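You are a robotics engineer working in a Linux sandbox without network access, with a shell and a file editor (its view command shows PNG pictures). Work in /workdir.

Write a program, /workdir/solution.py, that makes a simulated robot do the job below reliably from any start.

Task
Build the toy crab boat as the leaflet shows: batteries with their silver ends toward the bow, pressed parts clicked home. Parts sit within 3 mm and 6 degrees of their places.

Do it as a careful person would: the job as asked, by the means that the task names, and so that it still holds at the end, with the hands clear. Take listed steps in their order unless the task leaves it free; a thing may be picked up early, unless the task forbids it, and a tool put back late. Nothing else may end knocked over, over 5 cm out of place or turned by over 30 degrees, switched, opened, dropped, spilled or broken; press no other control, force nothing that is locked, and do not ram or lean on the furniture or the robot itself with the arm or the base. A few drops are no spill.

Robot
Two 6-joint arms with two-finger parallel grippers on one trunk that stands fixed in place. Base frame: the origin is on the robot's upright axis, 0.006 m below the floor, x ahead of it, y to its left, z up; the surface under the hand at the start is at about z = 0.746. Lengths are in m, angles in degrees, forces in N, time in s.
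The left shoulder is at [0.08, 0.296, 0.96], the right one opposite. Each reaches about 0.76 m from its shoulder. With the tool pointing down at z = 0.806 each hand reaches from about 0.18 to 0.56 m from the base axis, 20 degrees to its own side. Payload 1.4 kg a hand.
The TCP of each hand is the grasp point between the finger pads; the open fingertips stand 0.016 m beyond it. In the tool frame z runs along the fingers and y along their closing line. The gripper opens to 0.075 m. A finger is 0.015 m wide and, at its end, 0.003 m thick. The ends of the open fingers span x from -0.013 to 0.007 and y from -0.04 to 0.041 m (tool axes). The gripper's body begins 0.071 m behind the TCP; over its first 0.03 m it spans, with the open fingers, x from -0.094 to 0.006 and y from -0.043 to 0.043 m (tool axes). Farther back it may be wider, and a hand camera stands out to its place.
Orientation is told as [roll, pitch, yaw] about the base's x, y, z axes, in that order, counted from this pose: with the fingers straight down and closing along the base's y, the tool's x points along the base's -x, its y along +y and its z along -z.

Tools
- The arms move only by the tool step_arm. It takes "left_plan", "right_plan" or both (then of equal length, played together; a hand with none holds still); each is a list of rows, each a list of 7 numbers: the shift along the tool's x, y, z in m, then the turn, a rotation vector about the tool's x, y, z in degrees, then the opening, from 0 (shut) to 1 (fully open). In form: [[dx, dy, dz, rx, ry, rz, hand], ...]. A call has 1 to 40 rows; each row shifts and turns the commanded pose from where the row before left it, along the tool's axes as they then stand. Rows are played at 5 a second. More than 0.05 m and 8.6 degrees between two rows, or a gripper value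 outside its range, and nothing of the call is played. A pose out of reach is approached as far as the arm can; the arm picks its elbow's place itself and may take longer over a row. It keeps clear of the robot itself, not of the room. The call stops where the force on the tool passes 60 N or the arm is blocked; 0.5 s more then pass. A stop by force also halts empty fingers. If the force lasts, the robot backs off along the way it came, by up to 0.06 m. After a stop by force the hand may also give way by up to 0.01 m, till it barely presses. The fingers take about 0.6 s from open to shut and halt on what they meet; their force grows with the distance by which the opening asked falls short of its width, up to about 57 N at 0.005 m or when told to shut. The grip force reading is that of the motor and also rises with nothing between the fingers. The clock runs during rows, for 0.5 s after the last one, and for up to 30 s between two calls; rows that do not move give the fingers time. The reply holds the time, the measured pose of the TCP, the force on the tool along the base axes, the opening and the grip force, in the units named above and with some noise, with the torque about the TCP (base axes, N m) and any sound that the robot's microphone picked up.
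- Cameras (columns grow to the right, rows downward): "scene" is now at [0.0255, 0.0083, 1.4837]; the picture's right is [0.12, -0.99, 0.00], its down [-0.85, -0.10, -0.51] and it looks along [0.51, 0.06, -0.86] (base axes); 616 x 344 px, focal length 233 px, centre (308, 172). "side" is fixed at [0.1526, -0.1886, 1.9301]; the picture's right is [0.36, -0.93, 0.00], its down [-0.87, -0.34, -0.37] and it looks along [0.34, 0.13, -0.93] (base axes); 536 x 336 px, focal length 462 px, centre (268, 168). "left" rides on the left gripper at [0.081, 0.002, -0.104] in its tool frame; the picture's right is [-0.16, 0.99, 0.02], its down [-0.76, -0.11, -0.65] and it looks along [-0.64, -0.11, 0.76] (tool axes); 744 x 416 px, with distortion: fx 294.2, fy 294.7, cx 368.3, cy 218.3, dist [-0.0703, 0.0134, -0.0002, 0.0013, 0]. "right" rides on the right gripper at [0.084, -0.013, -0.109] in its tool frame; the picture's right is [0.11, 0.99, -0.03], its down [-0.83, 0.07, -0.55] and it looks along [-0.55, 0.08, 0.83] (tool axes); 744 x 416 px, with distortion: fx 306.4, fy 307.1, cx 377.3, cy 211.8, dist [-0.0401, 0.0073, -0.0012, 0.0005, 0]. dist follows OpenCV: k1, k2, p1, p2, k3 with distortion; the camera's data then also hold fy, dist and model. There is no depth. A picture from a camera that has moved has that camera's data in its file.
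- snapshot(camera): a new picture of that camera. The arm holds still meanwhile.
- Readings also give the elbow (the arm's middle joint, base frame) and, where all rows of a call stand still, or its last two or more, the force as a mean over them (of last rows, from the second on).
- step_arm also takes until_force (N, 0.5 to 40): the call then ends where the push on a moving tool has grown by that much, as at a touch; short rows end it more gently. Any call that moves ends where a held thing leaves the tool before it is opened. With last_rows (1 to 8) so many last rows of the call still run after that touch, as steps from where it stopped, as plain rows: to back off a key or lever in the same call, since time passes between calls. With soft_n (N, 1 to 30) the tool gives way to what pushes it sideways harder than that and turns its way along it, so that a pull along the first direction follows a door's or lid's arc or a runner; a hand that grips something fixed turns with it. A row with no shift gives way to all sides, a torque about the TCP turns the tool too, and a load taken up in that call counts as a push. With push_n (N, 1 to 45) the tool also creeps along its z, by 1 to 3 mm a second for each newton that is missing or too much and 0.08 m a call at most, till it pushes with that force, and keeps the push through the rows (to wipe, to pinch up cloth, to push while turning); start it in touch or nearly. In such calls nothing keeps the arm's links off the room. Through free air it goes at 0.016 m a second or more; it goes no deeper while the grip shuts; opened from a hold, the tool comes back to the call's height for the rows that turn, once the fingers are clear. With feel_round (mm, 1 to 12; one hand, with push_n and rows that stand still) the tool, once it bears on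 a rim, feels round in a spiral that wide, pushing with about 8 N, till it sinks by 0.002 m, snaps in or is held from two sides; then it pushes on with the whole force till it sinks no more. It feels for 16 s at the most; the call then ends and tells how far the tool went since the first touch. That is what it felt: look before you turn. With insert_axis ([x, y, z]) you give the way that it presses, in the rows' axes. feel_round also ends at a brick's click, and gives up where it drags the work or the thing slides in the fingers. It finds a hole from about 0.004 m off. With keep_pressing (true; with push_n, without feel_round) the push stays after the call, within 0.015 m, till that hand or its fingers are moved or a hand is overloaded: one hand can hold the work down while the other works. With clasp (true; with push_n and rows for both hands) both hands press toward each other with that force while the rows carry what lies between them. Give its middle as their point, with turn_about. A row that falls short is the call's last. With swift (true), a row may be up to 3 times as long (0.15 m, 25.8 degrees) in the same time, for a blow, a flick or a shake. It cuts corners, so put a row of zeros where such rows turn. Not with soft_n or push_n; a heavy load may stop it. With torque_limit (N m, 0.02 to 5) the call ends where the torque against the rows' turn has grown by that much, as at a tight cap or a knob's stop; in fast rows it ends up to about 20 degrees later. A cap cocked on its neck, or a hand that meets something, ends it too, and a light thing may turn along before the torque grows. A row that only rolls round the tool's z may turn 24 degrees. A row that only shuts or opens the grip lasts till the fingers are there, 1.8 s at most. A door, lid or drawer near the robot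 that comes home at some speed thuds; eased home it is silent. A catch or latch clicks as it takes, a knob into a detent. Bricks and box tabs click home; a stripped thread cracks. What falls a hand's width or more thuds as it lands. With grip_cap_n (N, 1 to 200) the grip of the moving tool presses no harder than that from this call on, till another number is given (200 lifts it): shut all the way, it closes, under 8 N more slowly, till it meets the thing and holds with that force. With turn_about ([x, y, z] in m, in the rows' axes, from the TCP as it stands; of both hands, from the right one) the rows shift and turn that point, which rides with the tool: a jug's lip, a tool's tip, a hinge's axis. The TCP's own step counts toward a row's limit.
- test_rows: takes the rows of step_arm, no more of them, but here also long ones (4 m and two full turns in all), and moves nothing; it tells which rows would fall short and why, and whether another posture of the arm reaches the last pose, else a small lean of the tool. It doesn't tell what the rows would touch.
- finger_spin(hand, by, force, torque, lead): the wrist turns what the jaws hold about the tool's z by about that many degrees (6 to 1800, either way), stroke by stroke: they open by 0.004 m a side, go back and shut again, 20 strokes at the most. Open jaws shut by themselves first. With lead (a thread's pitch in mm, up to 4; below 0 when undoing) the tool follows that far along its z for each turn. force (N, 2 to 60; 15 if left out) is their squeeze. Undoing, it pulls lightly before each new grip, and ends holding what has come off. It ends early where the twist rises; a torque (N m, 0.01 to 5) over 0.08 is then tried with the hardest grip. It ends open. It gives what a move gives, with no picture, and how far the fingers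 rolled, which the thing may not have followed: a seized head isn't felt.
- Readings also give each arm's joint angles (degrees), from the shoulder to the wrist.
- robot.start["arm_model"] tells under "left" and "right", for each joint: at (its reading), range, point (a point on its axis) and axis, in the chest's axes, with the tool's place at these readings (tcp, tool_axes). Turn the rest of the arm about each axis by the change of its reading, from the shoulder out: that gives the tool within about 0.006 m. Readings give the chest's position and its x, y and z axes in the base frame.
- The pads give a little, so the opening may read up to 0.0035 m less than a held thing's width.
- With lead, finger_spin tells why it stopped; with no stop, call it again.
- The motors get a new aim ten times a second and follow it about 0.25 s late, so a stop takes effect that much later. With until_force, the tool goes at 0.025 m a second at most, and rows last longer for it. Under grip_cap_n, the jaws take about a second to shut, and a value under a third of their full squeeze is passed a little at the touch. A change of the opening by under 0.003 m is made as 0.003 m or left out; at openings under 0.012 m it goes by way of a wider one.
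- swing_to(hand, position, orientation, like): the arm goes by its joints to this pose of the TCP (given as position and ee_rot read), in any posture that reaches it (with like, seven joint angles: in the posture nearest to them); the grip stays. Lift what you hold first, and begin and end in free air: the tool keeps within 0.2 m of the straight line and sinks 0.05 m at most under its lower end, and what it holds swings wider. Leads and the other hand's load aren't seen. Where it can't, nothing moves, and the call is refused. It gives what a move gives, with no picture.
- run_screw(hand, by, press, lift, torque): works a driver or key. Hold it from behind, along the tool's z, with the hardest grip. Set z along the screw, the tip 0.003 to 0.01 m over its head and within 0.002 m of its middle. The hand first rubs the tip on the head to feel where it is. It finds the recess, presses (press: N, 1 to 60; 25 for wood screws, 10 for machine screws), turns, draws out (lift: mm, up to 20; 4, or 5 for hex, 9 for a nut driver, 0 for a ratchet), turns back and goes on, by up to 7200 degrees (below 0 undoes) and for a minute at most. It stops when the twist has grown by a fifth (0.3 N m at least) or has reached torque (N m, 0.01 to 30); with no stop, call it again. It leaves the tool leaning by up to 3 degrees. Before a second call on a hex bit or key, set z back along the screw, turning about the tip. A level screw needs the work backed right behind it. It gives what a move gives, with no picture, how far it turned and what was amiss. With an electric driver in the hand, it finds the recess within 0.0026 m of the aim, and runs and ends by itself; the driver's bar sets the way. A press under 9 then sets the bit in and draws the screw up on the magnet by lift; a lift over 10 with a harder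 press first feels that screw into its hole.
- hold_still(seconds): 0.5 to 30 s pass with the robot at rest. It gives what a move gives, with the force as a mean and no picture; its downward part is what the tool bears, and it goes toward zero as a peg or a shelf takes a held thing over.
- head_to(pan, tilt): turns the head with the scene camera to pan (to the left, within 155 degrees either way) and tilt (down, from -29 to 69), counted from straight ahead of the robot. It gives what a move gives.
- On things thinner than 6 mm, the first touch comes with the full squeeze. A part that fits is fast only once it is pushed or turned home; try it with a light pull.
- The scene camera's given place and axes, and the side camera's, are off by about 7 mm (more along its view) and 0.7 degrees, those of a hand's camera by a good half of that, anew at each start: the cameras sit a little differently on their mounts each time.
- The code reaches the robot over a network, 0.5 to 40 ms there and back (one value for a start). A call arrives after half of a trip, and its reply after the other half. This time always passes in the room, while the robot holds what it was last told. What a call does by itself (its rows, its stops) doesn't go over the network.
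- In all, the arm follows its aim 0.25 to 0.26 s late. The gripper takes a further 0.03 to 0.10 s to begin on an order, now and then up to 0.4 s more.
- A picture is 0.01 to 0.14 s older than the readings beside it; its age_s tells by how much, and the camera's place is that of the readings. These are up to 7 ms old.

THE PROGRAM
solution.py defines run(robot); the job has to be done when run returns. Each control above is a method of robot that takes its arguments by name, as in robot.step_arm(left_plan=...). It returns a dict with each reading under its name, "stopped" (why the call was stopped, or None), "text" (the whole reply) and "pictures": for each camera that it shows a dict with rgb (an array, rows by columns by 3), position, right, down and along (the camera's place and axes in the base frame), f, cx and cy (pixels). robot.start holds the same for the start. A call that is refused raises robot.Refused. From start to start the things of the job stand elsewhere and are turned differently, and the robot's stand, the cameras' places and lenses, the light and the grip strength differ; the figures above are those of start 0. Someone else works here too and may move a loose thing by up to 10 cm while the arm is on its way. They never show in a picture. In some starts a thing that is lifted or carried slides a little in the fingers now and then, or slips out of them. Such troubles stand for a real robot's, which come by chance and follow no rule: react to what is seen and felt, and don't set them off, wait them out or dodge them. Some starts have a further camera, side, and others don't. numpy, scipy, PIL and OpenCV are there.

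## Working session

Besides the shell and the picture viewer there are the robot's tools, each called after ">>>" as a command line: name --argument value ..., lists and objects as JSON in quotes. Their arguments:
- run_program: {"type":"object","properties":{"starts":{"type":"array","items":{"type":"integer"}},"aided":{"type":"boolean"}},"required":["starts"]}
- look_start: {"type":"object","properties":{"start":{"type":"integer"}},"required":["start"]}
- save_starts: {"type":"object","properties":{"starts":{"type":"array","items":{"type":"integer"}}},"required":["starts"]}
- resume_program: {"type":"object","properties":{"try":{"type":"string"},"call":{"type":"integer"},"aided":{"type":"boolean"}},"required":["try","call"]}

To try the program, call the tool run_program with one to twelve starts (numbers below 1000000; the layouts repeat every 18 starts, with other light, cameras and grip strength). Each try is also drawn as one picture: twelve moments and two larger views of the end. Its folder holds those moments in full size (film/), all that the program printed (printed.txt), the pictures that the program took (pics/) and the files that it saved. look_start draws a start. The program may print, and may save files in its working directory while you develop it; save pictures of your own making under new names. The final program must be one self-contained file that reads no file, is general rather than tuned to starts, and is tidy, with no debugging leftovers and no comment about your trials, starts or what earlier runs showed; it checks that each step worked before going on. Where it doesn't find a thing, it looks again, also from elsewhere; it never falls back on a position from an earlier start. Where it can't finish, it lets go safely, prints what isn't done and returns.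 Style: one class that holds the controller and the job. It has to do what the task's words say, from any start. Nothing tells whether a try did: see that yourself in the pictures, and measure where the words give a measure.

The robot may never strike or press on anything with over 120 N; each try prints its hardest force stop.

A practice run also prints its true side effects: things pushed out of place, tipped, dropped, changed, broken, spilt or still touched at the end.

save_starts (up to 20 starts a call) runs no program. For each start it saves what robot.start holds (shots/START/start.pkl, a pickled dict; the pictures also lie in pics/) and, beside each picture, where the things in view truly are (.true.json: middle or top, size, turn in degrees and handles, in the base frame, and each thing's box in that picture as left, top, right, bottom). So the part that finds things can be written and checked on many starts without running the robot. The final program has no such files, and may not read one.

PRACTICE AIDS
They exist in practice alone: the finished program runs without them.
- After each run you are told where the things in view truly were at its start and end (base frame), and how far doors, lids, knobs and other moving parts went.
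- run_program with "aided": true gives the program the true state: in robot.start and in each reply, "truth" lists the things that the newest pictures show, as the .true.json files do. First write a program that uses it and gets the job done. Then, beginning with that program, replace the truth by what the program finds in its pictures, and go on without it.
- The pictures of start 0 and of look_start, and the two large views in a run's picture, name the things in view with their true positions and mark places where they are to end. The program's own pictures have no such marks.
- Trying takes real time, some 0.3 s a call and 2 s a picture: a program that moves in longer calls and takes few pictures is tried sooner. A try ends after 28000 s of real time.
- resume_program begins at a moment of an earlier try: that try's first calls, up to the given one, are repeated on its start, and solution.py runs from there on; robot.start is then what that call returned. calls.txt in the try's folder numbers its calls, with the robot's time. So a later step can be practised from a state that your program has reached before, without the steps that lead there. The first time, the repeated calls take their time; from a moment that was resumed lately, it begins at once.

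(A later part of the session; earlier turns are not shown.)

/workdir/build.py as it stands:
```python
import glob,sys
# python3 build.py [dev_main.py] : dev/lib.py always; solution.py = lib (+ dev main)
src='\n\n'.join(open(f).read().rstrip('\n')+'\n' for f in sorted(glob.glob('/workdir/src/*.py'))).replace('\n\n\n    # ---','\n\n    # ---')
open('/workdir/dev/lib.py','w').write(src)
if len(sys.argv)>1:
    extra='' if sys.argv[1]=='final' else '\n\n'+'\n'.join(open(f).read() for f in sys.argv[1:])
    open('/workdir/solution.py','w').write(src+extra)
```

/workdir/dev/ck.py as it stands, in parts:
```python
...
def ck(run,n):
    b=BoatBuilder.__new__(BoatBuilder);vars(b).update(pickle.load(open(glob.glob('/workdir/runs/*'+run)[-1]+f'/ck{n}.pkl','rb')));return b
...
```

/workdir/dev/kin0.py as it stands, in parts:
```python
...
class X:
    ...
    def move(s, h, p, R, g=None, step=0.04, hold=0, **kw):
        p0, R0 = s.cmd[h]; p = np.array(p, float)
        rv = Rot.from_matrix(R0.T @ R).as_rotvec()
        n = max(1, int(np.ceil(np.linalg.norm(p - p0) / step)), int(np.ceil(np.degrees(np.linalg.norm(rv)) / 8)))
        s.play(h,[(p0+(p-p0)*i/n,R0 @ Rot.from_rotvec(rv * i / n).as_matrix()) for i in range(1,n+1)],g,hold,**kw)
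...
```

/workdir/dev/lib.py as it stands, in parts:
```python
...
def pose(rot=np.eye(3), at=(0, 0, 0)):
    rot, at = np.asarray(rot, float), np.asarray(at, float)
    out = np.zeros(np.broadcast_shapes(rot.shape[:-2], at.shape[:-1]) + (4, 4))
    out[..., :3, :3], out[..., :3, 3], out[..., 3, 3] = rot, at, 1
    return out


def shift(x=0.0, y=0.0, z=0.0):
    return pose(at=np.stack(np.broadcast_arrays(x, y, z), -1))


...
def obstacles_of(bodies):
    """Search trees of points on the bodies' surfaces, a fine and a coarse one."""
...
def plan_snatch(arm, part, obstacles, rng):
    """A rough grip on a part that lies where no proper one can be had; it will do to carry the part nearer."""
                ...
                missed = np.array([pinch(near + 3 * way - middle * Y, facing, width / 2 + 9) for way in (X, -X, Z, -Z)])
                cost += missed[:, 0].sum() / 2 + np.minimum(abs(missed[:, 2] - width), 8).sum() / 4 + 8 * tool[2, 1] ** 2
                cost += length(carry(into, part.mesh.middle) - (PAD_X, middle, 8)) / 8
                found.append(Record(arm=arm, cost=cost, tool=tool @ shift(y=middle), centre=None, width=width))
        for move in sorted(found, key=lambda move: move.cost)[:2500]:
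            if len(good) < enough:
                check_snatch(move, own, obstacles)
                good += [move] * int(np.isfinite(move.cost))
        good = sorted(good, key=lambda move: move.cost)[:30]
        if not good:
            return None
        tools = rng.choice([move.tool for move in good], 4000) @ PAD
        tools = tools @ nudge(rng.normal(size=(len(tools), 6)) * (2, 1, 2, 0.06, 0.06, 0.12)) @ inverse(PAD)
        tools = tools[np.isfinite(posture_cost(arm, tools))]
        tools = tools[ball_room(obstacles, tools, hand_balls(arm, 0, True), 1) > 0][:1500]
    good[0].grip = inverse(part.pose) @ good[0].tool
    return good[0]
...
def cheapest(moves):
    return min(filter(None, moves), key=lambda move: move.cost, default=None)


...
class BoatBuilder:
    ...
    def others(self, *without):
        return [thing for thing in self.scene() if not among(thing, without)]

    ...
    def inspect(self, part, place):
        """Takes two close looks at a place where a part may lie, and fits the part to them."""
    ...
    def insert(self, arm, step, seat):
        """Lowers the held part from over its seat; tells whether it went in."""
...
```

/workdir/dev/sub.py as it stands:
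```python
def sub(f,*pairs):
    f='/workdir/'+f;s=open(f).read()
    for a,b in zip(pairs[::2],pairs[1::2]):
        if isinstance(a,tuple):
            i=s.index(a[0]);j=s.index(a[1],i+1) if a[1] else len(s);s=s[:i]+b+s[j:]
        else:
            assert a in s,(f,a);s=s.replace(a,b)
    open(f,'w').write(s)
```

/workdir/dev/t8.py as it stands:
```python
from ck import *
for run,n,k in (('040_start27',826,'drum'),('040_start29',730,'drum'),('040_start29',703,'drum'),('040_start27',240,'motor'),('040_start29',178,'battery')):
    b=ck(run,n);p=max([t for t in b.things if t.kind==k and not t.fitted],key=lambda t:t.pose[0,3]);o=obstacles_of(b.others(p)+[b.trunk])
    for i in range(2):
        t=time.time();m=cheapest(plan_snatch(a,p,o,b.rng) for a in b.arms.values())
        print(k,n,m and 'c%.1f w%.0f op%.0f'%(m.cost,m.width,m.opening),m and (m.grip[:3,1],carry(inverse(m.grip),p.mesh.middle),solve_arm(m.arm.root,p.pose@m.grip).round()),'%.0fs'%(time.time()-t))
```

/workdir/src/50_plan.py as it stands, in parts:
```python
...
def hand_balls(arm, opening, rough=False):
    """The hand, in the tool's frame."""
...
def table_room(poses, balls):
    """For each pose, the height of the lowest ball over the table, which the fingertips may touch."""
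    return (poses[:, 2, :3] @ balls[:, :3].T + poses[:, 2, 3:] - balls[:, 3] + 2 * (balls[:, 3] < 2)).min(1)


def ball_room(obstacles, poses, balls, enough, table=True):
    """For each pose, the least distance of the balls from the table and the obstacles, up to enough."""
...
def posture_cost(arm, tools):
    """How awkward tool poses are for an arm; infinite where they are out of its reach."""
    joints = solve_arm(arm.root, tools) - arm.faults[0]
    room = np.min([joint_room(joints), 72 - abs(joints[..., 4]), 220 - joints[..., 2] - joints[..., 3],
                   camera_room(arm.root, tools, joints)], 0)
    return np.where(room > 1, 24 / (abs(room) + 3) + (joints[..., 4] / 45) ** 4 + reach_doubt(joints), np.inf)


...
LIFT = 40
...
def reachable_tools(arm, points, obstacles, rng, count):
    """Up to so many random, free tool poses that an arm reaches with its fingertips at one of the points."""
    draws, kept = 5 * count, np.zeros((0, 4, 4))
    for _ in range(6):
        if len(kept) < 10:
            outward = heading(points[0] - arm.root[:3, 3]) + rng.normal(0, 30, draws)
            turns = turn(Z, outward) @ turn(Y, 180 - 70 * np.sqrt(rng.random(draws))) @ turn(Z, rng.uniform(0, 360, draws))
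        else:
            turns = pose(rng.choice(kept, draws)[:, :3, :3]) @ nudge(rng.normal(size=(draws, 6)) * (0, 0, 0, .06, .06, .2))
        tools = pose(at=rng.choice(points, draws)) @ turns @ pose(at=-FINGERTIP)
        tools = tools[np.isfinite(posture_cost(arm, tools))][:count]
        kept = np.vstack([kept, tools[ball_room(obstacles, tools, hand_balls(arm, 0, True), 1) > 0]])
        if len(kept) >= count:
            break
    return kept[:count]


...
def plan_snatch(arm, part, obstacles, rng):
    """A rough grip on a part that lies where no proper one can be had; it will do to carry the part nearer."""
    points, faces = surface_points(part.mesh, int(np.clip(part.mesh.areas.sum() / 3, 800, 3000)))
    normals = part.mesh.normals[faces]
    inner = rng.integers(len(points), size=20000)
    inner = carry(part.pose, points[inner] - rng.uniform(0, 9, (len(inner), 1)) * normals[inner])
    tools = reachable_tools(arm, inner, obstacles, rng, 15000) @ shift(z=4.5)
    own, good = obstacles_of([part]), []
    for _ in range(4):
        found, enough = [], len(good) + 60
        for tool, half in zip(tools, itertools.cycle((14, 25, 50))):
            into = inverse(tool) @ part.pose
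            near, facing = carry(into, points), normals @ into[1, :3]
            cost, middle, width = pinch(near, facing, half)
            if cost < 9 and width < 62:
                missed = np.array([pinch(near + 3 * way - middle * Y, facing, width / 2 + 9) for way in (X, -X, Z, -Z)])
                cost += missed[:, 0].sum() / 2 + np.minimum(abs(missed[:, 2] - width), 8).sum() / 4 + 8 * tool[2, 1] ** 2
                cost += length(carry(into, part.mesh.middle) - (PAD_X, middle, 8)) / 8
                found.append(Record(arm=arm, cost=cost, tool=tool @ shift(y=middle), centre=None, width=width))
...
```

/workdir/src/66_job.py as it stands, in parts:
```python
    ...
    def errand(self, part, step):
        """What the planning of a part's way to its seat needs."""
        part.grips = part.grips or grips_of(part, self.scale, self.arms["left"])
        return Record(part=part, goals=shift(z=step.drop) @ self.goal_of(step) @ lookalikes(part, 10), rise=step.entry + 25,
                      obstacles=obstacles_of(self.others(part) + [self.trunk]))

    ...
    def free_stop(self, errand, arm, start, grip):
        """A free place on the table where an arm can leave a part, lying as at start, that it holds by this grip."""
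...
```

```bash
cd /workdir && cat src/66_job.py src/63_survey.py; cat dev/m_base.py dev/m_q.py
```

```text
    # ------------------------------------------------------------ choosing moves

    def named(self, kind):
        return next(thing for thing in self.things if thing.kind == kind)

    def goal_of(self, step):
        """Where a step's part sits in the boat."""
        base = self.named(step.base)
        place = base.pose if base.fitted else self.goal_of(next(one for one in STEPS if one.kind == step.base))
        return place @ pose(at=self.scale * step.at)

    def seat_of(self, part, step):
        """Of the poses that look like the goal, the one nearest to the part's."""
        seats = self.goal_of(step) @ lookalikes(part, 1)
        return seats[apart(seats, part.pose)[1].argmin()]

    def seated(self, part, step):
        middle = pose(at=part.mesh.middle)
        far, turned = apart(part.pose @ middle, self.seat_of(part, step) @ middle)
        return far < 2.2 and turned < (3 if part.kind in FLATS else 4)

    def engaged(self, part, step):
        """Whether a part has begun to go in all round, so that it can be pressed home."""
        off = carry(part.pose, part.mesh.corners) - carry(self.seat_of(part, step), part.mesh.corners)
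        return length(off.mean(0)[:2]) < 5 and length(off).max() < 10 and off[:, 2].max() < step.entry * self.scale - 0.5

    def on_peg(self, part, step):
        goal = self.goal_of(step)
        return part.kind in FLATS and apart(part.pose, goal)[0] < 2.5 and angle(part.pose[:3, 2], goal[:3, 2]) < 4

    def errand(self, part, step):
        """What the planning of a part's way to its seat needs."""
        part.grips = part.grips or grips_of(part, self.scale, self.arms["left"])
        return Record(part=part, goals=shift(z=step.drop) @ self.goal_of(step) @ lookalikes(part, 10), rise=step.entry + 25,
                      obstacles=obstacles_of(self.others(part) + [self.trunk]))

    def plan_direct(self, errand, start, limit=np.inf):
        return best_move(self.arms.values(), errand.part, start, errand.goals, errand.rise, errand.obstacles, limit)

    def onward_costs(self, errand, stops):
        """About what it costs to go on to the seat from each stop."""
        costs = link_costs(self.arms.values(), errand.part, stops, errand.goals, errand.rise, errand.obstacles)
        return np.minimum(costs, 100 + length(stops[:, :2, 3] - (380, 0)) / 20)

    def plan_stop(self, errand, limit=np.inf):
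        """A move to a free place on the table from which the part can go on, if it costs less than limit."""
        arms, part, obstacles = self.arms.values(), errand.part, errand.obstacles
        starts = part.pose @ lookalikes(part, 10)
        lying = angle(starts[:, None, 2, :3], part.rests[:, 2, :3]).min(0).argmin()
        stops = free_stops(part, part.rests[sorted({0, lying})], self.top, obstacles, self.rng, 200)
        toward, onward = link_costs(arms, part, stops, starts, LIFT, obstacles), self.onward_costs(errand, stops)
        if onward.min() < 100 < min((toward + onward).min(), limit):
            onward = np.minimum(onward + 100, 100 + link_costs(arms, part, stops, stops[onward < 100], LIFT, obstacles))
        crowd = np.maximum(110 - obstacles[1].query(stops[:, :3, 3] + 90 * Z)[0], 0) / 20
        total, best, tried = toward + onward, None, 0
        for number in np.argsort(total + crowd):
            if tried >= (6 if limit < 100 else 30) or not total[number] < limit:
                break
            first, tried = best_move(arms, part, part.pose, stops[number] @ lookalikes(part, 10), LIFT, obstacles, limit), tried + 1
            if first:
                second = onward[number] < 100 and self.plan_direct(errand, first.goal, limit - first.cost)
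                cost = first.cost + (second.cost if second else max(onward[number], 100))
                if cost < limit:
                    best, limit = first, cost
        return best

    def free_stop(self, errand, arm, start, grip):
        """A free place on the table where an arm can leave a part, lying as at start, that it holds by this grip."""
        part = errand.part
        middle = carry(start, part.mesh.middle)
        rest = shift(-middle[0], -middle[1], -carry(start, part.mesh.corners)[:, 2].min()) @ start
        stops = free_stops(part, rest[None], self.top, errand.obstacles, self.rng, 1500)
        tools = stops @ grip
        cost = posture_cost(arm, np.array([tools, shift(z=LIFT) @ tools, tools @ shift(z=-BACK_OFF)])).max(0)
        cost[ball_room(errand.obstacles, shift(z=8) @ tools, hand_balls(arm, 60, True), 6) < 2] = np.inf
        kept = np.flatnonzero(np.isfinite(cost))[:150]
        return stops[kept[(cost[kept] + self.onward_costs(errand, stops[kept])).argmin()]] if len(kept) else None

    def plan_fetch(self, errand):
        """A move by a rough grip to a free place on the table."""
        move = cheapest(plan_snatch(arm, errand.part, errand.obstacles, self.rng) for arm in self.arms.values())
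        if move:
            move.goal = self.free_stop(errand, move.arm, errand.part.pose, move.grip)
        return move if move and move.goal is not None else None

    # ------------------------------------------------------------ the job

    def advance(self, part, step, may_seat=True):
        """Makes the best next move with a part: to its seat, to a handier place, or a stroke; tells whether there was one."""
        errand, start = self.errand(part, step), part.pose
        move = direct = may_seat and self.plan_direct(errand, start)
        if not direct or direct.cost > (30 if part.kind == "mast" else 18):
            move = self.plan_stop(errand, 1.15 * direct.cost if direct else np.inf) or direct or self.plan_fetch(errand)
        if not move:
            move = cheapest(plan_rake(arm, part, self.top, errand.obstacles, self.rng) for arm in self.arms.values())
            if move:
                self.rake(part, move)
            return bool(move)
        arm = move.arm
        if self.pick(part, move):
            self.seat(part, step, move) if move is direct else self.set_down(arm, move.goal)
        for _ in range(3):
            if self.holding(arm):
                stop = self.free_stop(errand, arm, start @ move.grip @ arm.grasp, inverse(arm.grasp))
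                self.set_down(arm, start if stop is None else stop)
                part.sure = False
        if move.centre is None:
            part.sure = False
        else:
            far, turned = apart(part.grips.tools, move.hold)
            part.grips.costs += 1.5 * (far < 12) * (turned < 20)
        return not arm.held

    def fetch(self, part):
        """Brings a part to a handier place ahead of its turn."""
        step = next(step for step in STEPS if step.kind == part.kind)
        return (part.sure or self.locate(part)) and self.advance(part, step, False) and (part.sure or self.locate(part))

    def loose_parts(self):
        return [thing for thing in self.scene() if thing.kind in HOLDS and thing.kind not in BIG and not thing.fitted]

    def make_room(self, part):
        """Takes away the nearest loose part that may be in the way of another; tells whether it did."""
        near = sorted(self.loose_parts(), key=lambda thing: apart(thing.pose, part.pose)[0])
        return any(self.fetch(thing) for thing in near if 0 < apart(thing.pose, part.pose)[0] < 130 + part.mesh.radius)

    def gather(self):
        """Fetches the parts that would lie out of reach behind the finished boat."""
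        boat = [new_thing(step.kind, self.scale, self.goal_of(step)) for step in STEPS]
        keel = carry(self.named("hull").pose, np.outer(np.linspace(-180, 180, 19), X))
        for _ in range(3):
            for part in sorted(self.loose_parts(), key=lambda thing: -length(thing.pose[:3, 3] - keel[9])):
                shoulder = min((arm.root for arm in self.arms.values()), key=lambda root: apart(root, part.pose)[0])
                line = np.linspace(part.pose[:2, 3], shoulder[:2, 3], 30)[3:]
                if length(line[:, None] - keel[:, :2]).min() < 90:
                    part.grips = part.grips or grips_of(part, self.scale, self.arms["left"])
                    obstacles = obstacles_of(self.others(part) + boat)
                    if not best_move(self.arms.values(), part, part.pose, part.pose[None], LIFT, obstacles, 24):
                        self.fetch(part)

    def fit_part(self, part, step):
        """Does one step of the leaflet; whatever goes wrong, it looks and goes on from what it sees."""
        self.clicks = nudged = stuck = 0
        for _ in range(18):
            if stuck == 3 or any(arm.held for arm in self.arms.values()) or not (part.sure or self.locate(part)):
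                break
            if self.seated(part, step) and (self.clicks or not len(step.press)):
                part.fitted = True
                break
            nudged += 1
            if nudged < 4 and len(step.press) and self.engaged(part, step):
                self.tamp(part, step)
            elif not (nudged < 6 and self.on_peg(part, step) and self.swivel(part, step)):
                nudged = 0
                if not self.advance(part, step):
                    if stuck:
                        self.make_room(part)
                    part.sure, stuck = False, stuck + 1
        return part.fitted

    def review(self):
        """Sees that the parts that swivel have not been turned by the later steps; gives those that it can't set right."""
        undone = []
        for step in STEPS:
            if step.kind in FLATS:
                part = self.named(step.kind)
                part.fitted = False
                self.check_seat(part, step)
                undone += [] if self.fit_part(part, step) else [step]
        return undone

    def explore(self):
        """Calibrates the arms and finds the kit; tells whether the hull and the deck were found."""
        for _ in range(3):
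            views = self.survey()
            self.find_table(views, self.calibrate(views))
            if self.find_big_things(views):
                self.find_parts(views)
                return True
        return False

    def assemble(self, steps):
        """Does the steps one after the other; gives those that are left undone."""
        for number, step in enumerate(steps):
            if step.kind == "deck":
                self.gather()
            spare = [thing for thing in self.things if thing.kind == step.kind and not thing.fitted]
            if not self.fit_part(max(spare, key=lambda thing: thing.sure), step):
                return steps[number:]
        return self.review()

    def build(self):
        """Does the whole job and leaves the hands clear of it."""
        undone = self.assemble(STEPS) if self.explore() else STEPS
        for arm in self.arms.values():
            if self.holding(arm):
                self.slide(arm, shift(z=-2 * LIFT) @ self.tool(arm), until_force=15)
                self.let_go(arm)
            self.park(arm)
        print("Not fitted: " + ", ".join(step.kind for step in undone) if undone else "The boat is built.")


def run(robot):
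    BoatBuilder(robot).build()
    # ------------------------------------------------------------ the survey

    def survey(self):
        """Pictures of the table from many postures of both arms."""
        views, self.things, self.trunk.pose = [], [], np.eye(4)
        for arm in self.arms.values():
            self.swing(arm, mirrored(arm.hand, PARKED))
            self.set_fingers(arm, 0)
        for arm in self.arms.values():
            for posture in mirrored(arm.hand, SURVEY):
                self.play(arm, [posture] * 4)
                views.append(self.snapshot(arm))
            self.play(arm, [mirrored(arm.hand, PARKED)])
        return views

    def calibrate(self, views):
        """Finds the faults of both arms and the true poses of the pictures; gives the places of the marks in them."""
        own = [[view for view in views if view.hand == hand] for hand in self.arms]
        joints, aims = (np.array([[vars(view.arms[view.hand])[key] for view in some] for some in own]) for key in ("joints", "aim"))
        mounts = [nudge(six_of(inverse(tool_pose(arm_root(hand), read)) @ [view.pose for view in some]).mean(0))
                  for hand, read, some in zip(self.arms, joints, own)]

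        def predict(faults):
            return np.vstack([tool_pose(arm_root(hand) @ nudge(fault[4]), true_joints(read, lean_of(read, aim), fault))
                              @ mount @ nudge(fault[3])
                              for hand, fault, read, aim, mount in zip(self.arms, faults.reshape(2, -1, 6), joints, aims, mounts)])

        marks = [find_marks(view, mask) for some in own for mask in [finger_mask(some)] for view in some]
        faults, cameras, marks = bundle_adjust(track_marks(views, marks), predict)
        for arm, fault, mount in zip(self.arms.values(), faults, mounts):
            for state in [arm] + [view.arms[arm.hand] for view in views]:
                state.faults, state.root, state.mount = fault, arm_root(arm.hand) @ nudge(fault[4]), mount @ nudge(fault[3])
        for view, camera in zip(views, cameras):
            view.pose, view.slack = camera, np.diag(np.repeat([0.2, 0.0006], 3) ** 2)
            view.robot = [body for state in view.arms.values() for body in self.bodies_of(state, state.hand == view.hand)]
        return marks

    def level_by(self, plane, views):
        """Counts all places from a plane."""
        back = inverse(plane)
        for one in views + [body for view in views for body in view.robot] + self.scene() + [self.trunk]:
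            one.pose = back @ one.pose
        for arm in self.arms.values():
            arm.root = back @ arm.root

    def find_table(self, views, marks):
        """Finds the table's height, colour and outline, and the leaflet that stands on it."""
        plane = plane_pose(marks[(abs(marks - (520, -50, 750)) < (230, 520, 45)).all(1)], 0.04)
        self.level_by(plane, views)
        for arm in self.arms.values():
            own = [view for view in views if view.hand == arm.hand]
            arm.white = table_white(own)
            arm.odds = paint_odds(arm.white)
            for view in own:
                view.white, view.odds = arm.white, arm.odds
        self.top = find_table_top(views)
        self.things = list(filter(None, [find_leaflet(carry(inverse(plane), marks), self.rng)]))

    def find_big_things(self, views):
        """Finds the hull on its slipway, the deck and the rack, and by them the kit's size; tells whether it did."""
        self.scale = 1.0
        for kinds, stretch in ((["hull on slipway", "hull", "slipway"], 0.06), (["deck"] * 2, 0.02), (["rack"] * 2, 1e-6)):
            thing, scene = new_thing(kinds[0], self.scale), self.scene()
            for view in views:
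                index_colours(view, self.top, scene)
            spots = open_spots(views, self.top, scene, self.top.min(0), (800, self.top[:, 1].max()), 12)
            found = find_thing(views, thing, spots, scene, thing.rests[:1], self.rng, stretch=stretch)
            if not found:
                return thing.kind == "rack"
            self.scale *= found.grown
            self.things += [new_thing(kind, self.scale, found.pose) for kind in kinds[1:]]
        feet = [carry(thing.pose, oblong(160, 60, 0)) for thing in self.things if thing.kind in BIG]
        self.level_by(plane_pose(np.vstack(feet), 0.5), views)
        return True

    def find_parts(self, views):
        """Finds the small parts, first as they mostly lie and then in any way; those that don't show have no pose."""
        scene = self.scene()
        parts = [new_thing(kind, self.scale) for kind in DESIGNS for step in STEPS if step.kind == kind != "deck"]
        self.things += parts
        for view in views:
            index_colours(view, self.top, scene)
        spots = open_spots(views, self.top, scene, self.top.min(0), (850, self.top[:, 1].max()), 4)
        for thorough, part in itertools.product((False, True), parts):
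            rests = part.rests if thorough else part.rests[:DESIGNS[part.kind].usual]
            found = part.pose is None and find_thing(views, part, spots, self.scene(), rests, self.rng, 8 + 16 * thorough)
            if found and (thorough or found.score > 0.45):
                part.pose, part.sure = found.pose, found.score > 0.45
                for view in views:
                    covered = silhouette(view, [part])
                    view.code[covered], view.grain[covered] = 3 * len(SHADES), 0
                filled = np.vstack([surface_points(part.mesh, 600)[0] * (share, share, 1) for share in (1, 0.6, 0.2)])
                spots = spots[cKDTree(carry(part.pose, filled) * (1, 1, 0.3)).query(spots)[0] > 6]
        feet = [corners[corners[:, 2].argmin()] for part in parts if part.sure for corners in [carry(part.pose, part.mesh.corners)]]
        feet += [carry(thing.pose, oblong(160, 60, 0))[::2] for thing in self.things if thing.kind in BIG]
        self.level_by(plane_pose(np.vstack(feet), 0.45), views)
import pickle,time,os,glob,sys,functools,copy
np.set_printoptions(precision=1,suppress=True,linewidth=200);cv2.setNumThreads(1)
START=int(os.getcwd().split('start')[-1].split('_')[0]);T0=time.time();OUT=open('log.txt','w');DEV=Record(n=0,b=None,k=0,depth=0,pics=0,steps=17,truth={})
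def P(*x): print('%4d %4.0f %4.0f'%(DEV.n,DEV.b.reply['t'] if DEV.b else 0,time.time()-T0)+' '*DEV.depth,*x,file=OUT,flush=True)
DEV.cap=1e9
class Skip(Exception): pass
class Spy:
    def __init__(s,r): s.r=r;s.start=r.start;s.Refused=r.Refused
    def __getattr__(s,k):
        def f(**kw):
            if DEV.n>DEV.cap and not any(a.held for a in DEV.b.arms.values()) and sys._getframe(3).f_code.co_name=='look_at': raise Skip
            try: r=getattr(s.r,k)(**kw)
            except s.r.Refused as e: P('REFUSED',k,e);raise
            DEV.n+=1
            if k=='snapshot':
                DEV.pics+=1;DEV.truth=r.get('truth') or []
            else:
                for l in r['text'].split('\n'):
                    if l and not l.startswith(('t:','left_','right_','chest','head pan','stops so far')) and 'joints allow' not in l: P('!',l[:200])
            return r
        return f
def crop(v,at,size,n,lines):
    a=np.array(at)-v.pose[:3,3];d=length(a);a=a/d;r=unit(np.cross(a,Z));W=pose(np.stack([r,np.cross(a,r),a],1),v.pose[:3,3]);f=n*d/size
    y,x=np.mgrid[:n,:n];uv=to_pixels(v,carry(inverse(v.pose)@W,np.stack([(x-n/2)/f,(y-n/2)/f,1+0*x],-1))).astype(np.float32)
    im=(255*(cv2.remap(v.rgb,uv,None,cv2.INTER_CUBIC)/255)**.8).astype(np.uint8)
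    for l in lines:
        if l.view is v:
            p=carry(inverse(W)@l.body.pose,l.edges.points)
            for q,w in zip(p[:,:2]/p[:,2:]*f+n/2,l.fit):
                if abs(q).max()<3000: cv2.circle(im,(int(q[0]*16),int(q[1]*16)),10,(255,0,255) if w<.25 else (0,255,255) if l.body is lines[0].body else (0,255,0),-1,cv2.LINE_AA,4)
    return im
def where(p): return '%s up%s hd%.0f'%(p.pose[:3,3],p.pose[2,:3],heading(p.pose[:3,0])) if p.pose is not None else None
def mv(p,m): return '%s c%.0f w%.0f%s op%s tilt %.0f>%.0f to%s'%(m.arm.hand,m.cost,m.width,' S'*(m.centre is None),round(m.opening),angle((p.pose@m.grip)[:3,2],-Z),angle((m.goal@m.grip)[:3,2],-Z),m.goal[:3,3])
def hook(name,before=None,after=None):
    if not hasattr(BoatBuilder,name): return
    f=getattr(BoatBuilder,name)
    def g(s,*a,**k):
        c=before and before(s,*a,**k);DEV.depth+=1;r=f(s,*a,**k);DEV.depth-=1
        if after: after(s,r,c,*a,**k)
        return r
    setattr(BoatBuilder,name,g)
def save(s,*a):
    d={k:v for k,v in vars(s).items() if k not in('robot','reply','views','review')};keep=[(a,a.odds) for a in s.arms.values()]
    for a,_ in keep: a.odds=None
    pickle.dump(d,open('ck%d.pkl'%DEV.n,'wb'))
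    for a,o in keep: a.odds=o
def slim(v): return Record(**{k:x for k,x in vars(v).items() if k not in('odds','code','grain','arms')})
def refit0(s,part,views,spread,base=None,held=False,**k):
    DEV.k+=1
    os.path.exists('fit%d.pkl'%DEV.n) or pickle.dump(Record(scale=s.scale,things=[(t.kind,t.pose,t is part,t is base,t.fitted) for t in s.scene() if t.kind!='leaflet'],views=[slim(v) for v in views],spread=spread,held=held),open('fit%d.pkl'%DEV.n,'wb'));return part.pose,[v.pose for v in views],base and base.pose
def refit1(s,r,c,part,views,spread,base=None,held=False,**k):
    m=carry(part.pose,part.mesh.middle*(1,1,.3));P('refit',(100*np.array(r.scores)).astype(int),r.counts.astype(int),'mv',m-carry(c[0],part.mesh.middle*(1,1,.3)),'%.1f'%apart(c[0],part.pose)[1],'c',*[carry(v.pose@inverse(p),m)-m for v,p in zip(views+[base],c[1]+[c[2]])] if base else '')
    os.path.exists('fit%d.jpg'%DEV.n) or cv2.imwrite('fit%d.jpg'%DEV.n,np.hstack([crop(v,m,min(2*part.mesh.radius+40,110 if part.kind!='deck' else 400),330,r.lines) for v in views])[...,::-1])
hook('refit',refit0,refit1)
PL=open('plays.txt','w')
hook('play',lambda s,a,*x,**k:(a.joints,a.aim,sys._getframe(2).f_code.co_name),lambda s,r,c,a,*x,**k:print(DEV.n,c[2],a.hand,*np.r_[c[0],c[1],a.joints,a.aim,a.force,a.opening].round(3),file=PL,flush=True))
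def capped(f):
    def g(s,p,st):
        DEV.cap=DEV.n+450
        try: r=f(s,p,st)
        except Skip: r=False
        DEV.cap=1e9;r or P('SKIPPED');return r or st.kind not in('deck','wheelhouse','roof') and not any(a.held for a in s.arms.values())
    return g
BoatBuilder.fit_part=capped(BoatBuilder.fit_part)
hook('search',lambda s,p,v,m,re:re==120 and setattr(DEV,'cap',min(DEV.cap,DEV.n+12)))
hook('inspect',None,lambda s,r,c,p,pl:p.sure or pickle.dump(([slim(v) for v in r],p.kind,pl),open('insp%d.pkl'%DEV.n,'wb')))
hook('fit_part',lambda s,p,st:(save(s),P('=====',st.kind)),lambda s,r,c,p,st:P('=====',st.kind,bool(r)))
hook('gather',lambda s:(save(s),P('===== gather')),lambda s,r,c:P('===== gather',True))
hook('pick',lambda s,p,m:(save(s),P('pick',p.kind,where(p),mv(p,m))),lambda s,r,c,p,m:P('picked',r,'op %.1f'%m.arm.opening,m.arm.squeeze))
hook('rake',lambda s,p,m:(save(s),P('RAKE',p.kind,m.arm.hand,'c%.0f'%m.cost,m.stroke[:2].round(),where(p))))
hook('tamp',lambda s,p,st:(save(s),P('tamp')))
hook('swivel',lambda s,p,st:(save(s),P('swivel')),lambda s,r,*a:r or P('noswivel'))
hook('see_boat',lambda s,v,p:s.named('hull').pose,lambda s,r,c,v,p:(apart(c,s.named('hull').pose)[0]>3 or apart(c,s.named('hull').pose)[0]==0) and P('boat',(inverse(c)@s.named('hull').pose)[:3,3]))
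hook('watch',lambda s,a,g,e,eyes:len(eyes),lambda s,r,c,a,g,e,eyes:len(eyes)>c or P('NOWATCH'))
hook('approach',None,lambda s,r,c,p,m,side:r is None and P('noappr'))
hook('fits_in',None,lambda s,r,c,*a:r or P('NOFIT'))
hook('see_grasp',lambda s,a,*x:(a.grasp,DEV.k),lambda s,r,c,a,*x:(not r or DEV.k-c[1]>9 or apart(c[0],a.grasp)[0]>4) and P('slid',r,DEV.k-c[1],np.array(apart(c[0],a.grasp))))
hook('holding',lambda s,a:a.held,lambda s,r,c,a:c and not r and P('LOST'))
hook('settle',lambda s,*a,**k:DEV.n,lambda s,r,c,*a,**k:(r>1.4 or DEV.n-c>5) and P('settle',DEV.n-c,'%.1f'%r))
hook('travel',None,lambda s,r,c,a,g:r or P('NO WAY',a.hand,s.posture(a),g))
hook('locate',None,lambda s,r,c,p:P('locate',r,where(p)))
hook('search',None,lambda s,r,c,p,v,m,re:P('search',re,len(v),r and '%.2f'%r.score))
def mis(s,p,st): return six_of(inverse(s.seat_of(p,st))@p.pose)*[1,1,1,57,57,57]
hook('check_seat',None,lambda s,r,c,p,st,*v:P('misfit',mis(s,p,st),'' if p.sure else 'unsure'))
def off(s,a): return six_of(inverse(DEV.seat)@s.tool(a)@a.grasp)*[1,1,1,57,57,57]
hook('insert',lambda s,a,st,seat:setattr(DEV,'seat',seat),lambda s,r,c,a,st,seat:P('inserted',r,off(s,a),'entry %.1f'%(st.entry*s.scale)))
DEV.z=[]
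hook('push',None,lambda s,r,c,a,pt,f,*x:DEV.z.append(round(-np.ravel(f)[-1])))
hook('press_home',lambda s,*a:DEV.z.clear(),lambda s,r,c,a,*x:P('pressed',s.clicks>0,np.array(DEV.z[-2:-1]),'op %.1f'%a.opening))
class U(pickle.Unpickler):
    def find_class(s,m,n): return Record if n=='BoatBuilder' else super().find_class(m,n)
def quick(b):
    R=U(open(glob.glob(f'/workdir/runs/01[234]_start{START}')[0]+'/b.pkl','rb')).load();b.scale,b.top,b.trunk=R.scale,R.top,R.trunk
    b.things=[t if t.kind=='leaflet' else Record(**{**vars(new_thing(t.kind,b.scale,t.pose)),'sure':t.sure}) for t in R.things]
    for h,a in b.arms.items():
        r=R.arms[h];a.root,a.faults,a.mount,a.white=r.root,r.faults,r.mount,r.white;b.swing(a,mirrored(h,PARKED));a.asked=0;a.odds=paint_odds(a.white)
def begin(robot,resume=None):
    if robot.start['t']>0: robot.start['pictures']=pickle.load(open('/workdir/shots/0/start.pkl','rb'))['pictures']
    b=DEV.b=BoatBuilder(Spy(robot))
    if robot.start['t']>0:
        d,DEV.n,DEV.steps=[l for l in open('/workdir/dev/resume') if '_start%d '%START in l][-1].split();DEV.n=int(DEV.n);vars(b).update(pickle.load(open(f'/workdir/runs/{d}/ck{DEV.n}.pkl','rb')))
        for a in b.arms.values(): a.odds=paint_odds(a.white)
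    elif START<18: quick(b)
    else: P('explored',b.explore(),'%.3f'%b.scale,[t.kind for t in b.things if t.kind!='leaflet' and not t.sure])
    b.trunk.mesh=TRUNK_MESH;return b
def run(robot):
    b=begin(robot);done=sum(bool(t.fitted) for t in b.things if t.kind not in('hull','leaflet'))
    if done+int(DEV.steps)<17: b.review=lambda:[]
    left=b.assemble(STEPS[done:done+int(DEV.steps)]);P('LEFT',len(left))
    for a in b.arms.values(): b.park(a)
```

```bash
cd /workdir/dev && cat > t9.py <<'EOF'
from ck import *
import lib,inspect
src=inspect.getsource(plan_snatch).replace('''        good = sorted(good''','''        print(arm.hand,len(tools),len(found),len(good),sum(getattr(m,'opening',0)>0 for m in found),np.sort([m.cost for m in good])[:6],np.histogram([m.width for m in found],[0,8,12,16,20,30,40,62])[0])
        good = sorted(good''')
exec(src)
for run,n,k,h in (('040_start27',240,'motor','left'),('040_start27',240,'motor','right'),('040_start29',178,'battery','right'),('040_start29',178,'battery','left')):
    b=ck(run,n);p=max([t for t in b.things if t.kind==k and not t.fitted],key=lambda t:t.pose[0,3]);o=obstacles_of(b.others(p)+[b.trunk]);print(p.pose[:3,3],b.arms[h].root[:3,3])
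    for i in range(2): plan_snatch(b.arms[h],p,o,b.rng)
EOF
timeout 500 python3 t9.py; grep -n "pick battery\|RAKE" ../runs/040_start29/log.txt | cut -c1-200
```

```text
[745.8 155.5  -0.6] [ 56.8 299.6 211.4]
left 15000 10596 0 2 [] [ 554    3   87  678 8364  900   10]
left 15000 10540 3 3 [23.1 27.4 30.5] [ 568    4   82  644 8453  779   10]
left 1202 697 63 70 [15.6 15.6 16.3 17.1 18.1 18.2] [  0   0   1   0 149 541   6]
left 1335 719 90 71 [13.1 13.1 13.9 14.3 14.9 15.2] [  0   0   0   1 249 469   0]
left 1171 674 90 71 [13.1 13.1 13.1 13.7 13.9 14.2] [  0   0   0   0 212 460   2]
[745.8 155.5  -0.6] [  56.9 -299.8  211.5]
right 0 0 0 0 [] [0 0 0 0 0 0 0]
right 0 0 0 0 [] [0 0 0 0 0 0 0]
[ 724.3 -138.3    6.5] [  56.5 -301.1  212.8]
right 15000 10775 0 0 [] [   0    2 4074 3529 2814    3  353]
right 15000 11343 0 0 [] [   0    4 4549 3912 2549    4  325]
[ 724.3 -138.3    6.5] [ 56.2 300.3 215.1]
left 0 0 0 0 [] [0 0 0 0 0 0 0]
left 0 0 0 0 [] [0 0 0 0 0 0 0]
32: 146  254  260  pick battery [452.3 -26.3   6.7] up[ 0. -0.  1.] hd159 right c13 w13 op29 tilt 10>10 to[ 449.7 -258.3   34.6]
47: 178  312  339  pick battery [ 724.3 -138.3    6.5] up[-0.  0.  1.] hd-106 right c13 w15 S op25 tilt 54>54 to[434.2 -25.2   6.6]
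77: 210  372  385  pick battery [437.1 -22.    6.8] up[ 0. -0.  1.] hd-139 right c13 w13 op29 tilt 10>10 to[ 433.6 -314.5   34.6]
214: 615 1000 1059  RAKE drum left c-20 [-45.  54.] [763.5  50.2   9.9] up[-0. -0.  1.] hd-158
220: 635 1054 1101  RAKE drum left c-13 [-12.  69.] [750.1  59.6  10.2] up[ 0. -0.  1.] hd167
228: 669 1134 1160  RAKE drum left c-12 [ 0. 70.] [751.8  61.3  11. ] up[0. 0. 1.] hd163
238: 703 1206 1222  RAKE drum left c-14 [-61. -35.] [742.1  76.2  11.8] up[0.3 0.  0.9] hd140
```

```bash
cd /workdir && cat > /tmp/e1.py <<'EOF'
import sys;sys.path.insert(0,'/workdir/dev')
from sub import sub
sub('src/50_plan.py',
'''        found, enough = [], len(good) + 60
''','''        tools = tools[np.isfinite(posture_cost(arm, np.array([tools, shift(z=LIFT) @ tools]))).all(0)]
        tools = tools[ball_room(obstacles, tools, hand_balls(arm, 20), 2) > 1.5][:1500 if good else None]
        found, enough = [], len(good) + 60
''',
'''        tools = tools[np.isfinite(posture_cost(arm, tools))]
        tools = tools[ball_room(obstacles, tools, hand_balls(arm, 0, True), 1) > 0][:1500]
    good[0]''','    good[0]')
EOF
python3 /tmp/e1.py && python3 build.py && cd dev && timeout 550 python3 t9.py
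```

```text
[745.8 155.5  -0.6] [ 56.8 299.6 211.4]
left 2951 1997 59 61 [28.1 34.9 35.5 35.8 35.9 37. ] [  13    3   71  366 1432  112    0]
left 1500 1308 90 61 [28.1 34.3 34.4 34.4 34.4 34.7] [ 74 313 490 343  81   7   0]
left 1500 1373 90 61 [28.1 33.9 34.  34.1 34.2 34.3] [ 93 386 472 324  89   9   0]
left 1500 1354 90 60 [28.1 33.8 33.9 33.9 34.  34. ] [103 405 476 275  87   8   0]
left 2976 2018 60 62 [34.9 35.1 35.9 36.4 36.7 37.2] [  19    5   80  398 1426   90    0]
left 1500 1244 90 62 [32.9 34.6 34.8 34.9 35.1 35.2] [ 62 294 444 357  87   0   0]
left 1500 1312 90 61 [29.4 31.9 32.8 32.9 33.  33.8] [109 360 454 311  78   0   0]
left 1500 1136 90 61 [25.5 27.  29.4 30.6 31.  31.3] [123 293 368 289  63   0   0]
[745.8 155.5  -0.6] [  56.9 -299.8  211.5]
right 0 0 0 0 [] [0 0 0 0 0 0 0]
right 0 0 0 0 [] [0 0 0 0 0 0 0]
[ 724.3 -138.3    6.5] [  56.5 -301.1  212.8]
right 292 59 1 1 [37.4] [ 0  0  4 13 17  0 25]
right 1129 931 61 62 [28.6 29.6 30.1 30.7 30.7 31. ] [  1  33 325 522  50   0   0]
right 823 735 90 60 [25.8 26.1 27.2 27.8 27.8 28.2] [  0  26 338 347  24   0   0]
right 667 586 90 61 [24.6 25.7 25.8 26.1 26.4 26.5] [  0  38 326 217   5   0   0]
right 293 72 4 4 [35.7 41.6 45.8 46. ] [ 0  0  6 17 21  0 28]
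right 934 585 64 60 [26.7 29.1 29.7 30.6 31.7 32.4] [  1  18 179 317  70   0   0]
right 860 710 90 61 [26.6 26.7 26.8 27.  27.3 28.2] [  1  49 351 289  20   0   0]
right 626 549 90 61 [24.9 25.  25.8 25.9 26.3 26.6] [  1  30 299 212   7   0   0]
[ 724.3 -138.3    6.5] [ 56.2 300.3 215.1]
left 0 0 0 0 [] [0 0 0 0 0 0 0]
left 0 0 0 0 [] [0 0 0 0 0 0 0]
```

```bash
cd /workdir && cat > /tmp/e1.py <<'EOF'
import sys;sys.path.insert(0,'/workdir/dev')
from sub import sub
sub('src/50_plan.py',
'''        tools = tools[np.isfinite(posture_cost(arm, np.array([tools, shift(z=LIFT) @ tools]))).all(0)]
''','''        tools = shift(z=np.maximum(2.5 - table_room(tools, hand_balls(arm, 40)), 0)) @ tools
        tools = tools[np.isfinite(posture_cost(arm, np.array([tools, shift(z=LIFT) @ tools]))).all(0)]
''')
EOF
python3 /tmp/e1.py && python3 build.py && cd dev && timeout 550 python3 t8.py
```

```text
drum 826 c11.8 w40 op68 (array([ 0.3,  1. , -0. ]), array([ 6. ,  0.3, 16.5]), array([ 9., 78., 42.,  5., -2.,  1.])) 7s
drum 826 c12.4 w47 op57 (array([ 0.2,  1. , -0.1]), array([-1.2, -2.9, 17. ]), array([10., 80., 38., 10., -4.,  6.])) 7s
drum 730 c21.4 w15 op25 (array([-0.7, -0. , -0.7]), array([ 0.5, -0.1, 17.8]), array([-18.,  80.,  43.,  10.,  11.,  90.])) 12s
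drum 730 c19.7 w34 op44 (array([0.1, 1. , 0.1]), array([ 1.3, -0. , 23.3]), array([-18.,  82.,  35.,  10.,  -2.,  -6.])) 13s
drum 703 c17.6 w15 op25 (array([ 0.4, -0.1, -0.9]), array([ 5.3, -0.1, 15.3]), array([-20.,  79.,  51.,  -9.,  22.,  70.])) 9s
drum 703 c17.9 w16 op26 (array([ 0.4, -0. , -0.9]), array([-3. ,  0.5, 20.7]), array([-20.,  79.,  49.,  -3.,  20.,  74.])) 9s
motor 240 c19.6 w34 op44 (array([-0.9, -0.3, -0.3]), array([-0.7,  5.1, 18.3]), array([-11.,  79.,  42.,   6.,   1.,  22.])) 8s
motor 240 c29.6 w5 op15 (array([-0. , -0.7, -0.7]), array([17.3, -0.7, 10.8]), array([-8., 80., 42., 12.,  7., 82.])) 8s
battery 178 c25.9 w15 op25 (array([-0.5, -0.8, -0.3]), array([12.8, -7.1,  7.8]), array([14., 77., 46.,  5., 12., 32.])) 7s
battery 178 c27.7 w14 op24 (array([-0.5, -0.8, -0.3]), array([15.7, -8.8,  4.2]), array([13., 77., 47.,  3., 15., 33.])) 6s
```

```bash
cd /workdir && cat > /tmp/e1.py <<'EOF'
import sys;sys.path.insert(0,'/workdir/dev')
from sub import sub
sub('src/66_job.py',
'''        move = cheapest(plan_snatch(arm, errand.part, errand.obstacles, self.rng) for arm in self.arms.values())
        if move:
            move.goal = self.free_stop(errand, move.arm, errand.part.pose, move.grip)
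        return move if move and move.goal is not None else None
''','''        move = cheapest(plan_snatch(arm, errand.part, errand.obstacles, self.rng) for arm in 3 * [*self.arms.values()])
        if not move or move.cost > 24 + 2 * errand.part.moves:
            return None
        move.goal = self.free_stop(errand, move.arm, errand.part.pose, move.grip)
        return None if move.goal is None else move
''',
'''        errand, start = self.errand(part, step), part.pose
''','''        errand, start = self.errand(part, step), part.pose
        part.moves += 1
''')
EOF
python3 /tmp/e1.py; grep -n "def new_thing" -A16 src/*.py; cat dev/sm dev/lg dev/l1
```

```text
src/35_shapes.py:182:def new_thing(kind, scale, place=None):
src/35_shapes.py-183-    made = DESIGNS[kind]
src/35_shapes.py-184-    twins, mimics = (pose(turns[:, :3, :3], scale * turns[:, :3, 3]) for turns in (made.twins, made.mimics))
src/35_shapes.py-185-    thing = Record(kind=kind, mesh=mesh_of(made.solids, scale), twins=twins, mimics=mimics, axis=made.axis, pose=place,
src/35_shapes.py-186-                   sure=place is not None, fitted=kind == "hull", clicked=False, grips=None)
src/35_shapes.py-187-    thing.rests = resting_poses(thing)
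src/35_shapes.py-188-    return thing
src/35_shapes.py-189-
src/35_shapes.py-190-
src/35_shapes.py-191-def lookalikes(thing, step):
src/35_shapes.py-192-    """All turns that leave a thing looking the same, for a round one in steps of so many degrees."""
src/35_shapes.py-193-    return thing.twins if thing.axis is None else pairs(thing.twins, turn(thing.axis, np.arange(0, 360, step)))
src/35_shapes.py-194-
src/35_shapes.py-195-
src/35_shapes.py-196-def resting_poses(thing):
src/35_shapes.py-197-    """The ways in which a thing can lie on a level top, with its middle over the origin; the upright way first."""
src/35_shapes.py-198-    corners = thing.mesh.corners
#!/usr/bin/env python3
# sm RUN... : one line per step
import sys,re,glob
for run in sys.argv[1:]:
  for d in sorted(glob.glob('/workdir/runs/'+(run if '_' in run else run+'_*'))):
    print('##',d[14:]);cur=''
    for l in open(d+'/log.txt'):
        if not re.match(r' *\d+ +\d+ +\d+ ',l): continue
        n,t,rt,r=l.split(None,3);r=re.sub(r' +',' ',r.strip()).replace('[ ','[').replace('. ',' ').replace(' ]',']');w=r.split()
        if w[0]=='=====':
            if w[-1] in('True','False'): print(cur,'' if w[-1]=='True' else 'FAILED');cur=''
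            else: cur and print(cur);cur=f'{n} '+' '.join(w[1:])+':'
        elif w[0]=='pick': m=re.search(r'(left|right) (c\d+ w\d+)',r);cur+=f' <{n}{m[1][0].upper()} {m[2]}>'
        elif w[0]=='picked': cur+=' nopick' if w[1]=='False' else ''
        elif w[0]=='inserted': cur+=' in' if w[1]=='True' else ' x'
        elif w[0]=='pressed': cur+=' P'+w[1][0]+r[r.index('['):r.index(']')+1]
        elif w[0]=='misfit': cur+=' m'+r[7:]
        elif w[0]=='locate': cur+=' loc'+w[1][0]
        elif w[0]=='search': cur+=' s'+w[1]
        elif w[:3]==['slid','True','2'] and float(w[3][1:])<4: pass
        elif w[0]=='!': cur+=' !'+re.sub(r'stopped in row \d+ |heard: ','',r[2:])[:38]
        elif w[0] not in('refit','settle'): cur+=f' {n}:'+r[:60]
    print(cur,'end',n,t,rt)
#!/bin/bash
# lg RUN [from] [to]
awk -v a=${2:-0} -v b=${3:-99999} '$1+0>=a && $1+0<=b {$2="";$3="";print}' $(ls -d /workdir/runs/*$1 | tail -1)/log.txt | sed -E 's/ +/ /g; s/\[ /[/g; s/\. /  /g; s/ +/ /g; s/ ?\.?\]/]/g' | cut -c1-200
#!/bin/bash
/workdir/dev/lg $@ | grep -v "slid True 2 " | awk '!(/refit/ && prev==$1){print} {prev=$1}' | cut -c1-130
```

```bash
cd /workdir && sed -i 's/clicked=False, grips=None)/clicked=False, grips=None, moves=0)/' src/35_shapes.py && python3 build.py dev/m_base.py dev/m_q.py && cat dev/dry.py | head -40 && cd dev && timeout 500 python3 dry.py 17 2>&1 | tail -30 | cut -c1-200
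```

```text
# kinematic dry run of the job logic
from ck import *
import lib
B=BoatBuilder;out=[]
B.posture=lambda s,a:np.array(a.joints,float)
def glide(s,a,postures,pace=40,**k):
    a.joints=a.aim=np.array(postures[-1]);a.opening=a.opening if a.held else a.asked;return True
B.glide=glide
def settle(s,a,t,o,*x): a.joints=a.aim=solve_arm(a.root,t@inverse(o));return 0
B.settle=settle;B.swing=B.see_boat=lambda *a:None;B.push=lambda *a:True;B.bow=lambda *a:None;B.look=lambda s,a:Record(pose=s.tool(a)@a.mount);B.sight=lambda s,a,p:(p.pose,1);B.see_grasp=lambda s,a,*x:s.holding(a)
def fingers(s,a,o,**k): a.asked=o;a.opening=s.w if k else o
B.set_fingers=fingers
def insert(s,a,st,seat): settle(s,a,shift(z=st.drop)@seat,a.grasp);s.clicks+=1;return True
B.insert=insert
def check(s,p,st,*v): p.pose=s.seat_of(p,st);p.sure=True
B.check_seat=check
def locate(s,p):
    v=s.look_at(carry(p.pose,surface_points(p.mesh,24)[0]),p,2,120+p.mesh.radius);len(v)<2 and out.append('V%d'%len(v));p.sure=True;return True
B.locate=locate
def wrap(n,f):
    g=getattr(B,n)
    def h(s,*a,**k): f(s,None,*a);r=g(s,*a,**k);f(s,[r],*a);return r
    setattr(B,n,h)
def pk(s,r,p,m):
    s.w=m.width
    if not r: out.append('%s%s%.0f%s'%('' if p.kind==s.cur else p.kind[:4]+'.',m.arm.hand[0],m.cost,'S'*(m.centre is None)))
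wrap('pick',pk);wrap('rake',lambda s,r,p,m:r or out.append('RAKE(%s %s c%.0f t%.0f %s)'%(p.kind[:4],m.arm.hand[0],m.cost,angle((p.pose@m.grip)[:3,2],-Z),m.stroke[:2].round())))
wrap('travel',lambda s,r,a,g:r and not r[0] and (out.append('NOWAY(%s%s)'%(a.hand[0],'h'*bool(a.held))),pickle.dump((s,a,g),open('/tmp/noway%s_%d.pkl'%(n,len(out)),'wb'))))
wrap('fits_in',lambda s,r,*a:r and not r[0] and out.append('NOFIT'))
wrap('watch',lambda s,r,a,*x:r and not x[-1] and out.append('NOWATCH'))
for n in sys.argv[1:]:
    b=fake(n);out.clear();t0=time.time()
    for st in STEPS:
        b.cur=st.kind
        if st.kind=='deck': out.append('|G:');b.gather()
        p=next(t for t in b.things if t.kind==st.kind and not t.fitted);k=len(out);out.append('|'+st.kind[:4]+':');t=time.time()
        if not b.fit_part(p,st):
            out.append('FAILED');p.pose=b.goal_of(st);p.fitted=True
            for a in b.arms.values(): a.held=None
        if len(out)==k+2 and int(out[-1][1:])<20: del out[k:]
17 |ball:l9 r12 |moto:l24 |batt:RAKE(batt l c2 t47 [-21.  56.]) RAKE(batt l c1 t58 [-12.  69.]) l15S r16 |batt:l23 |rudd:l17 r17 r18 l16 l21 r28 l12 |G:drum.l18 whee.r15 |cree:l8 l17 |cree:l8 l15 |mas
```

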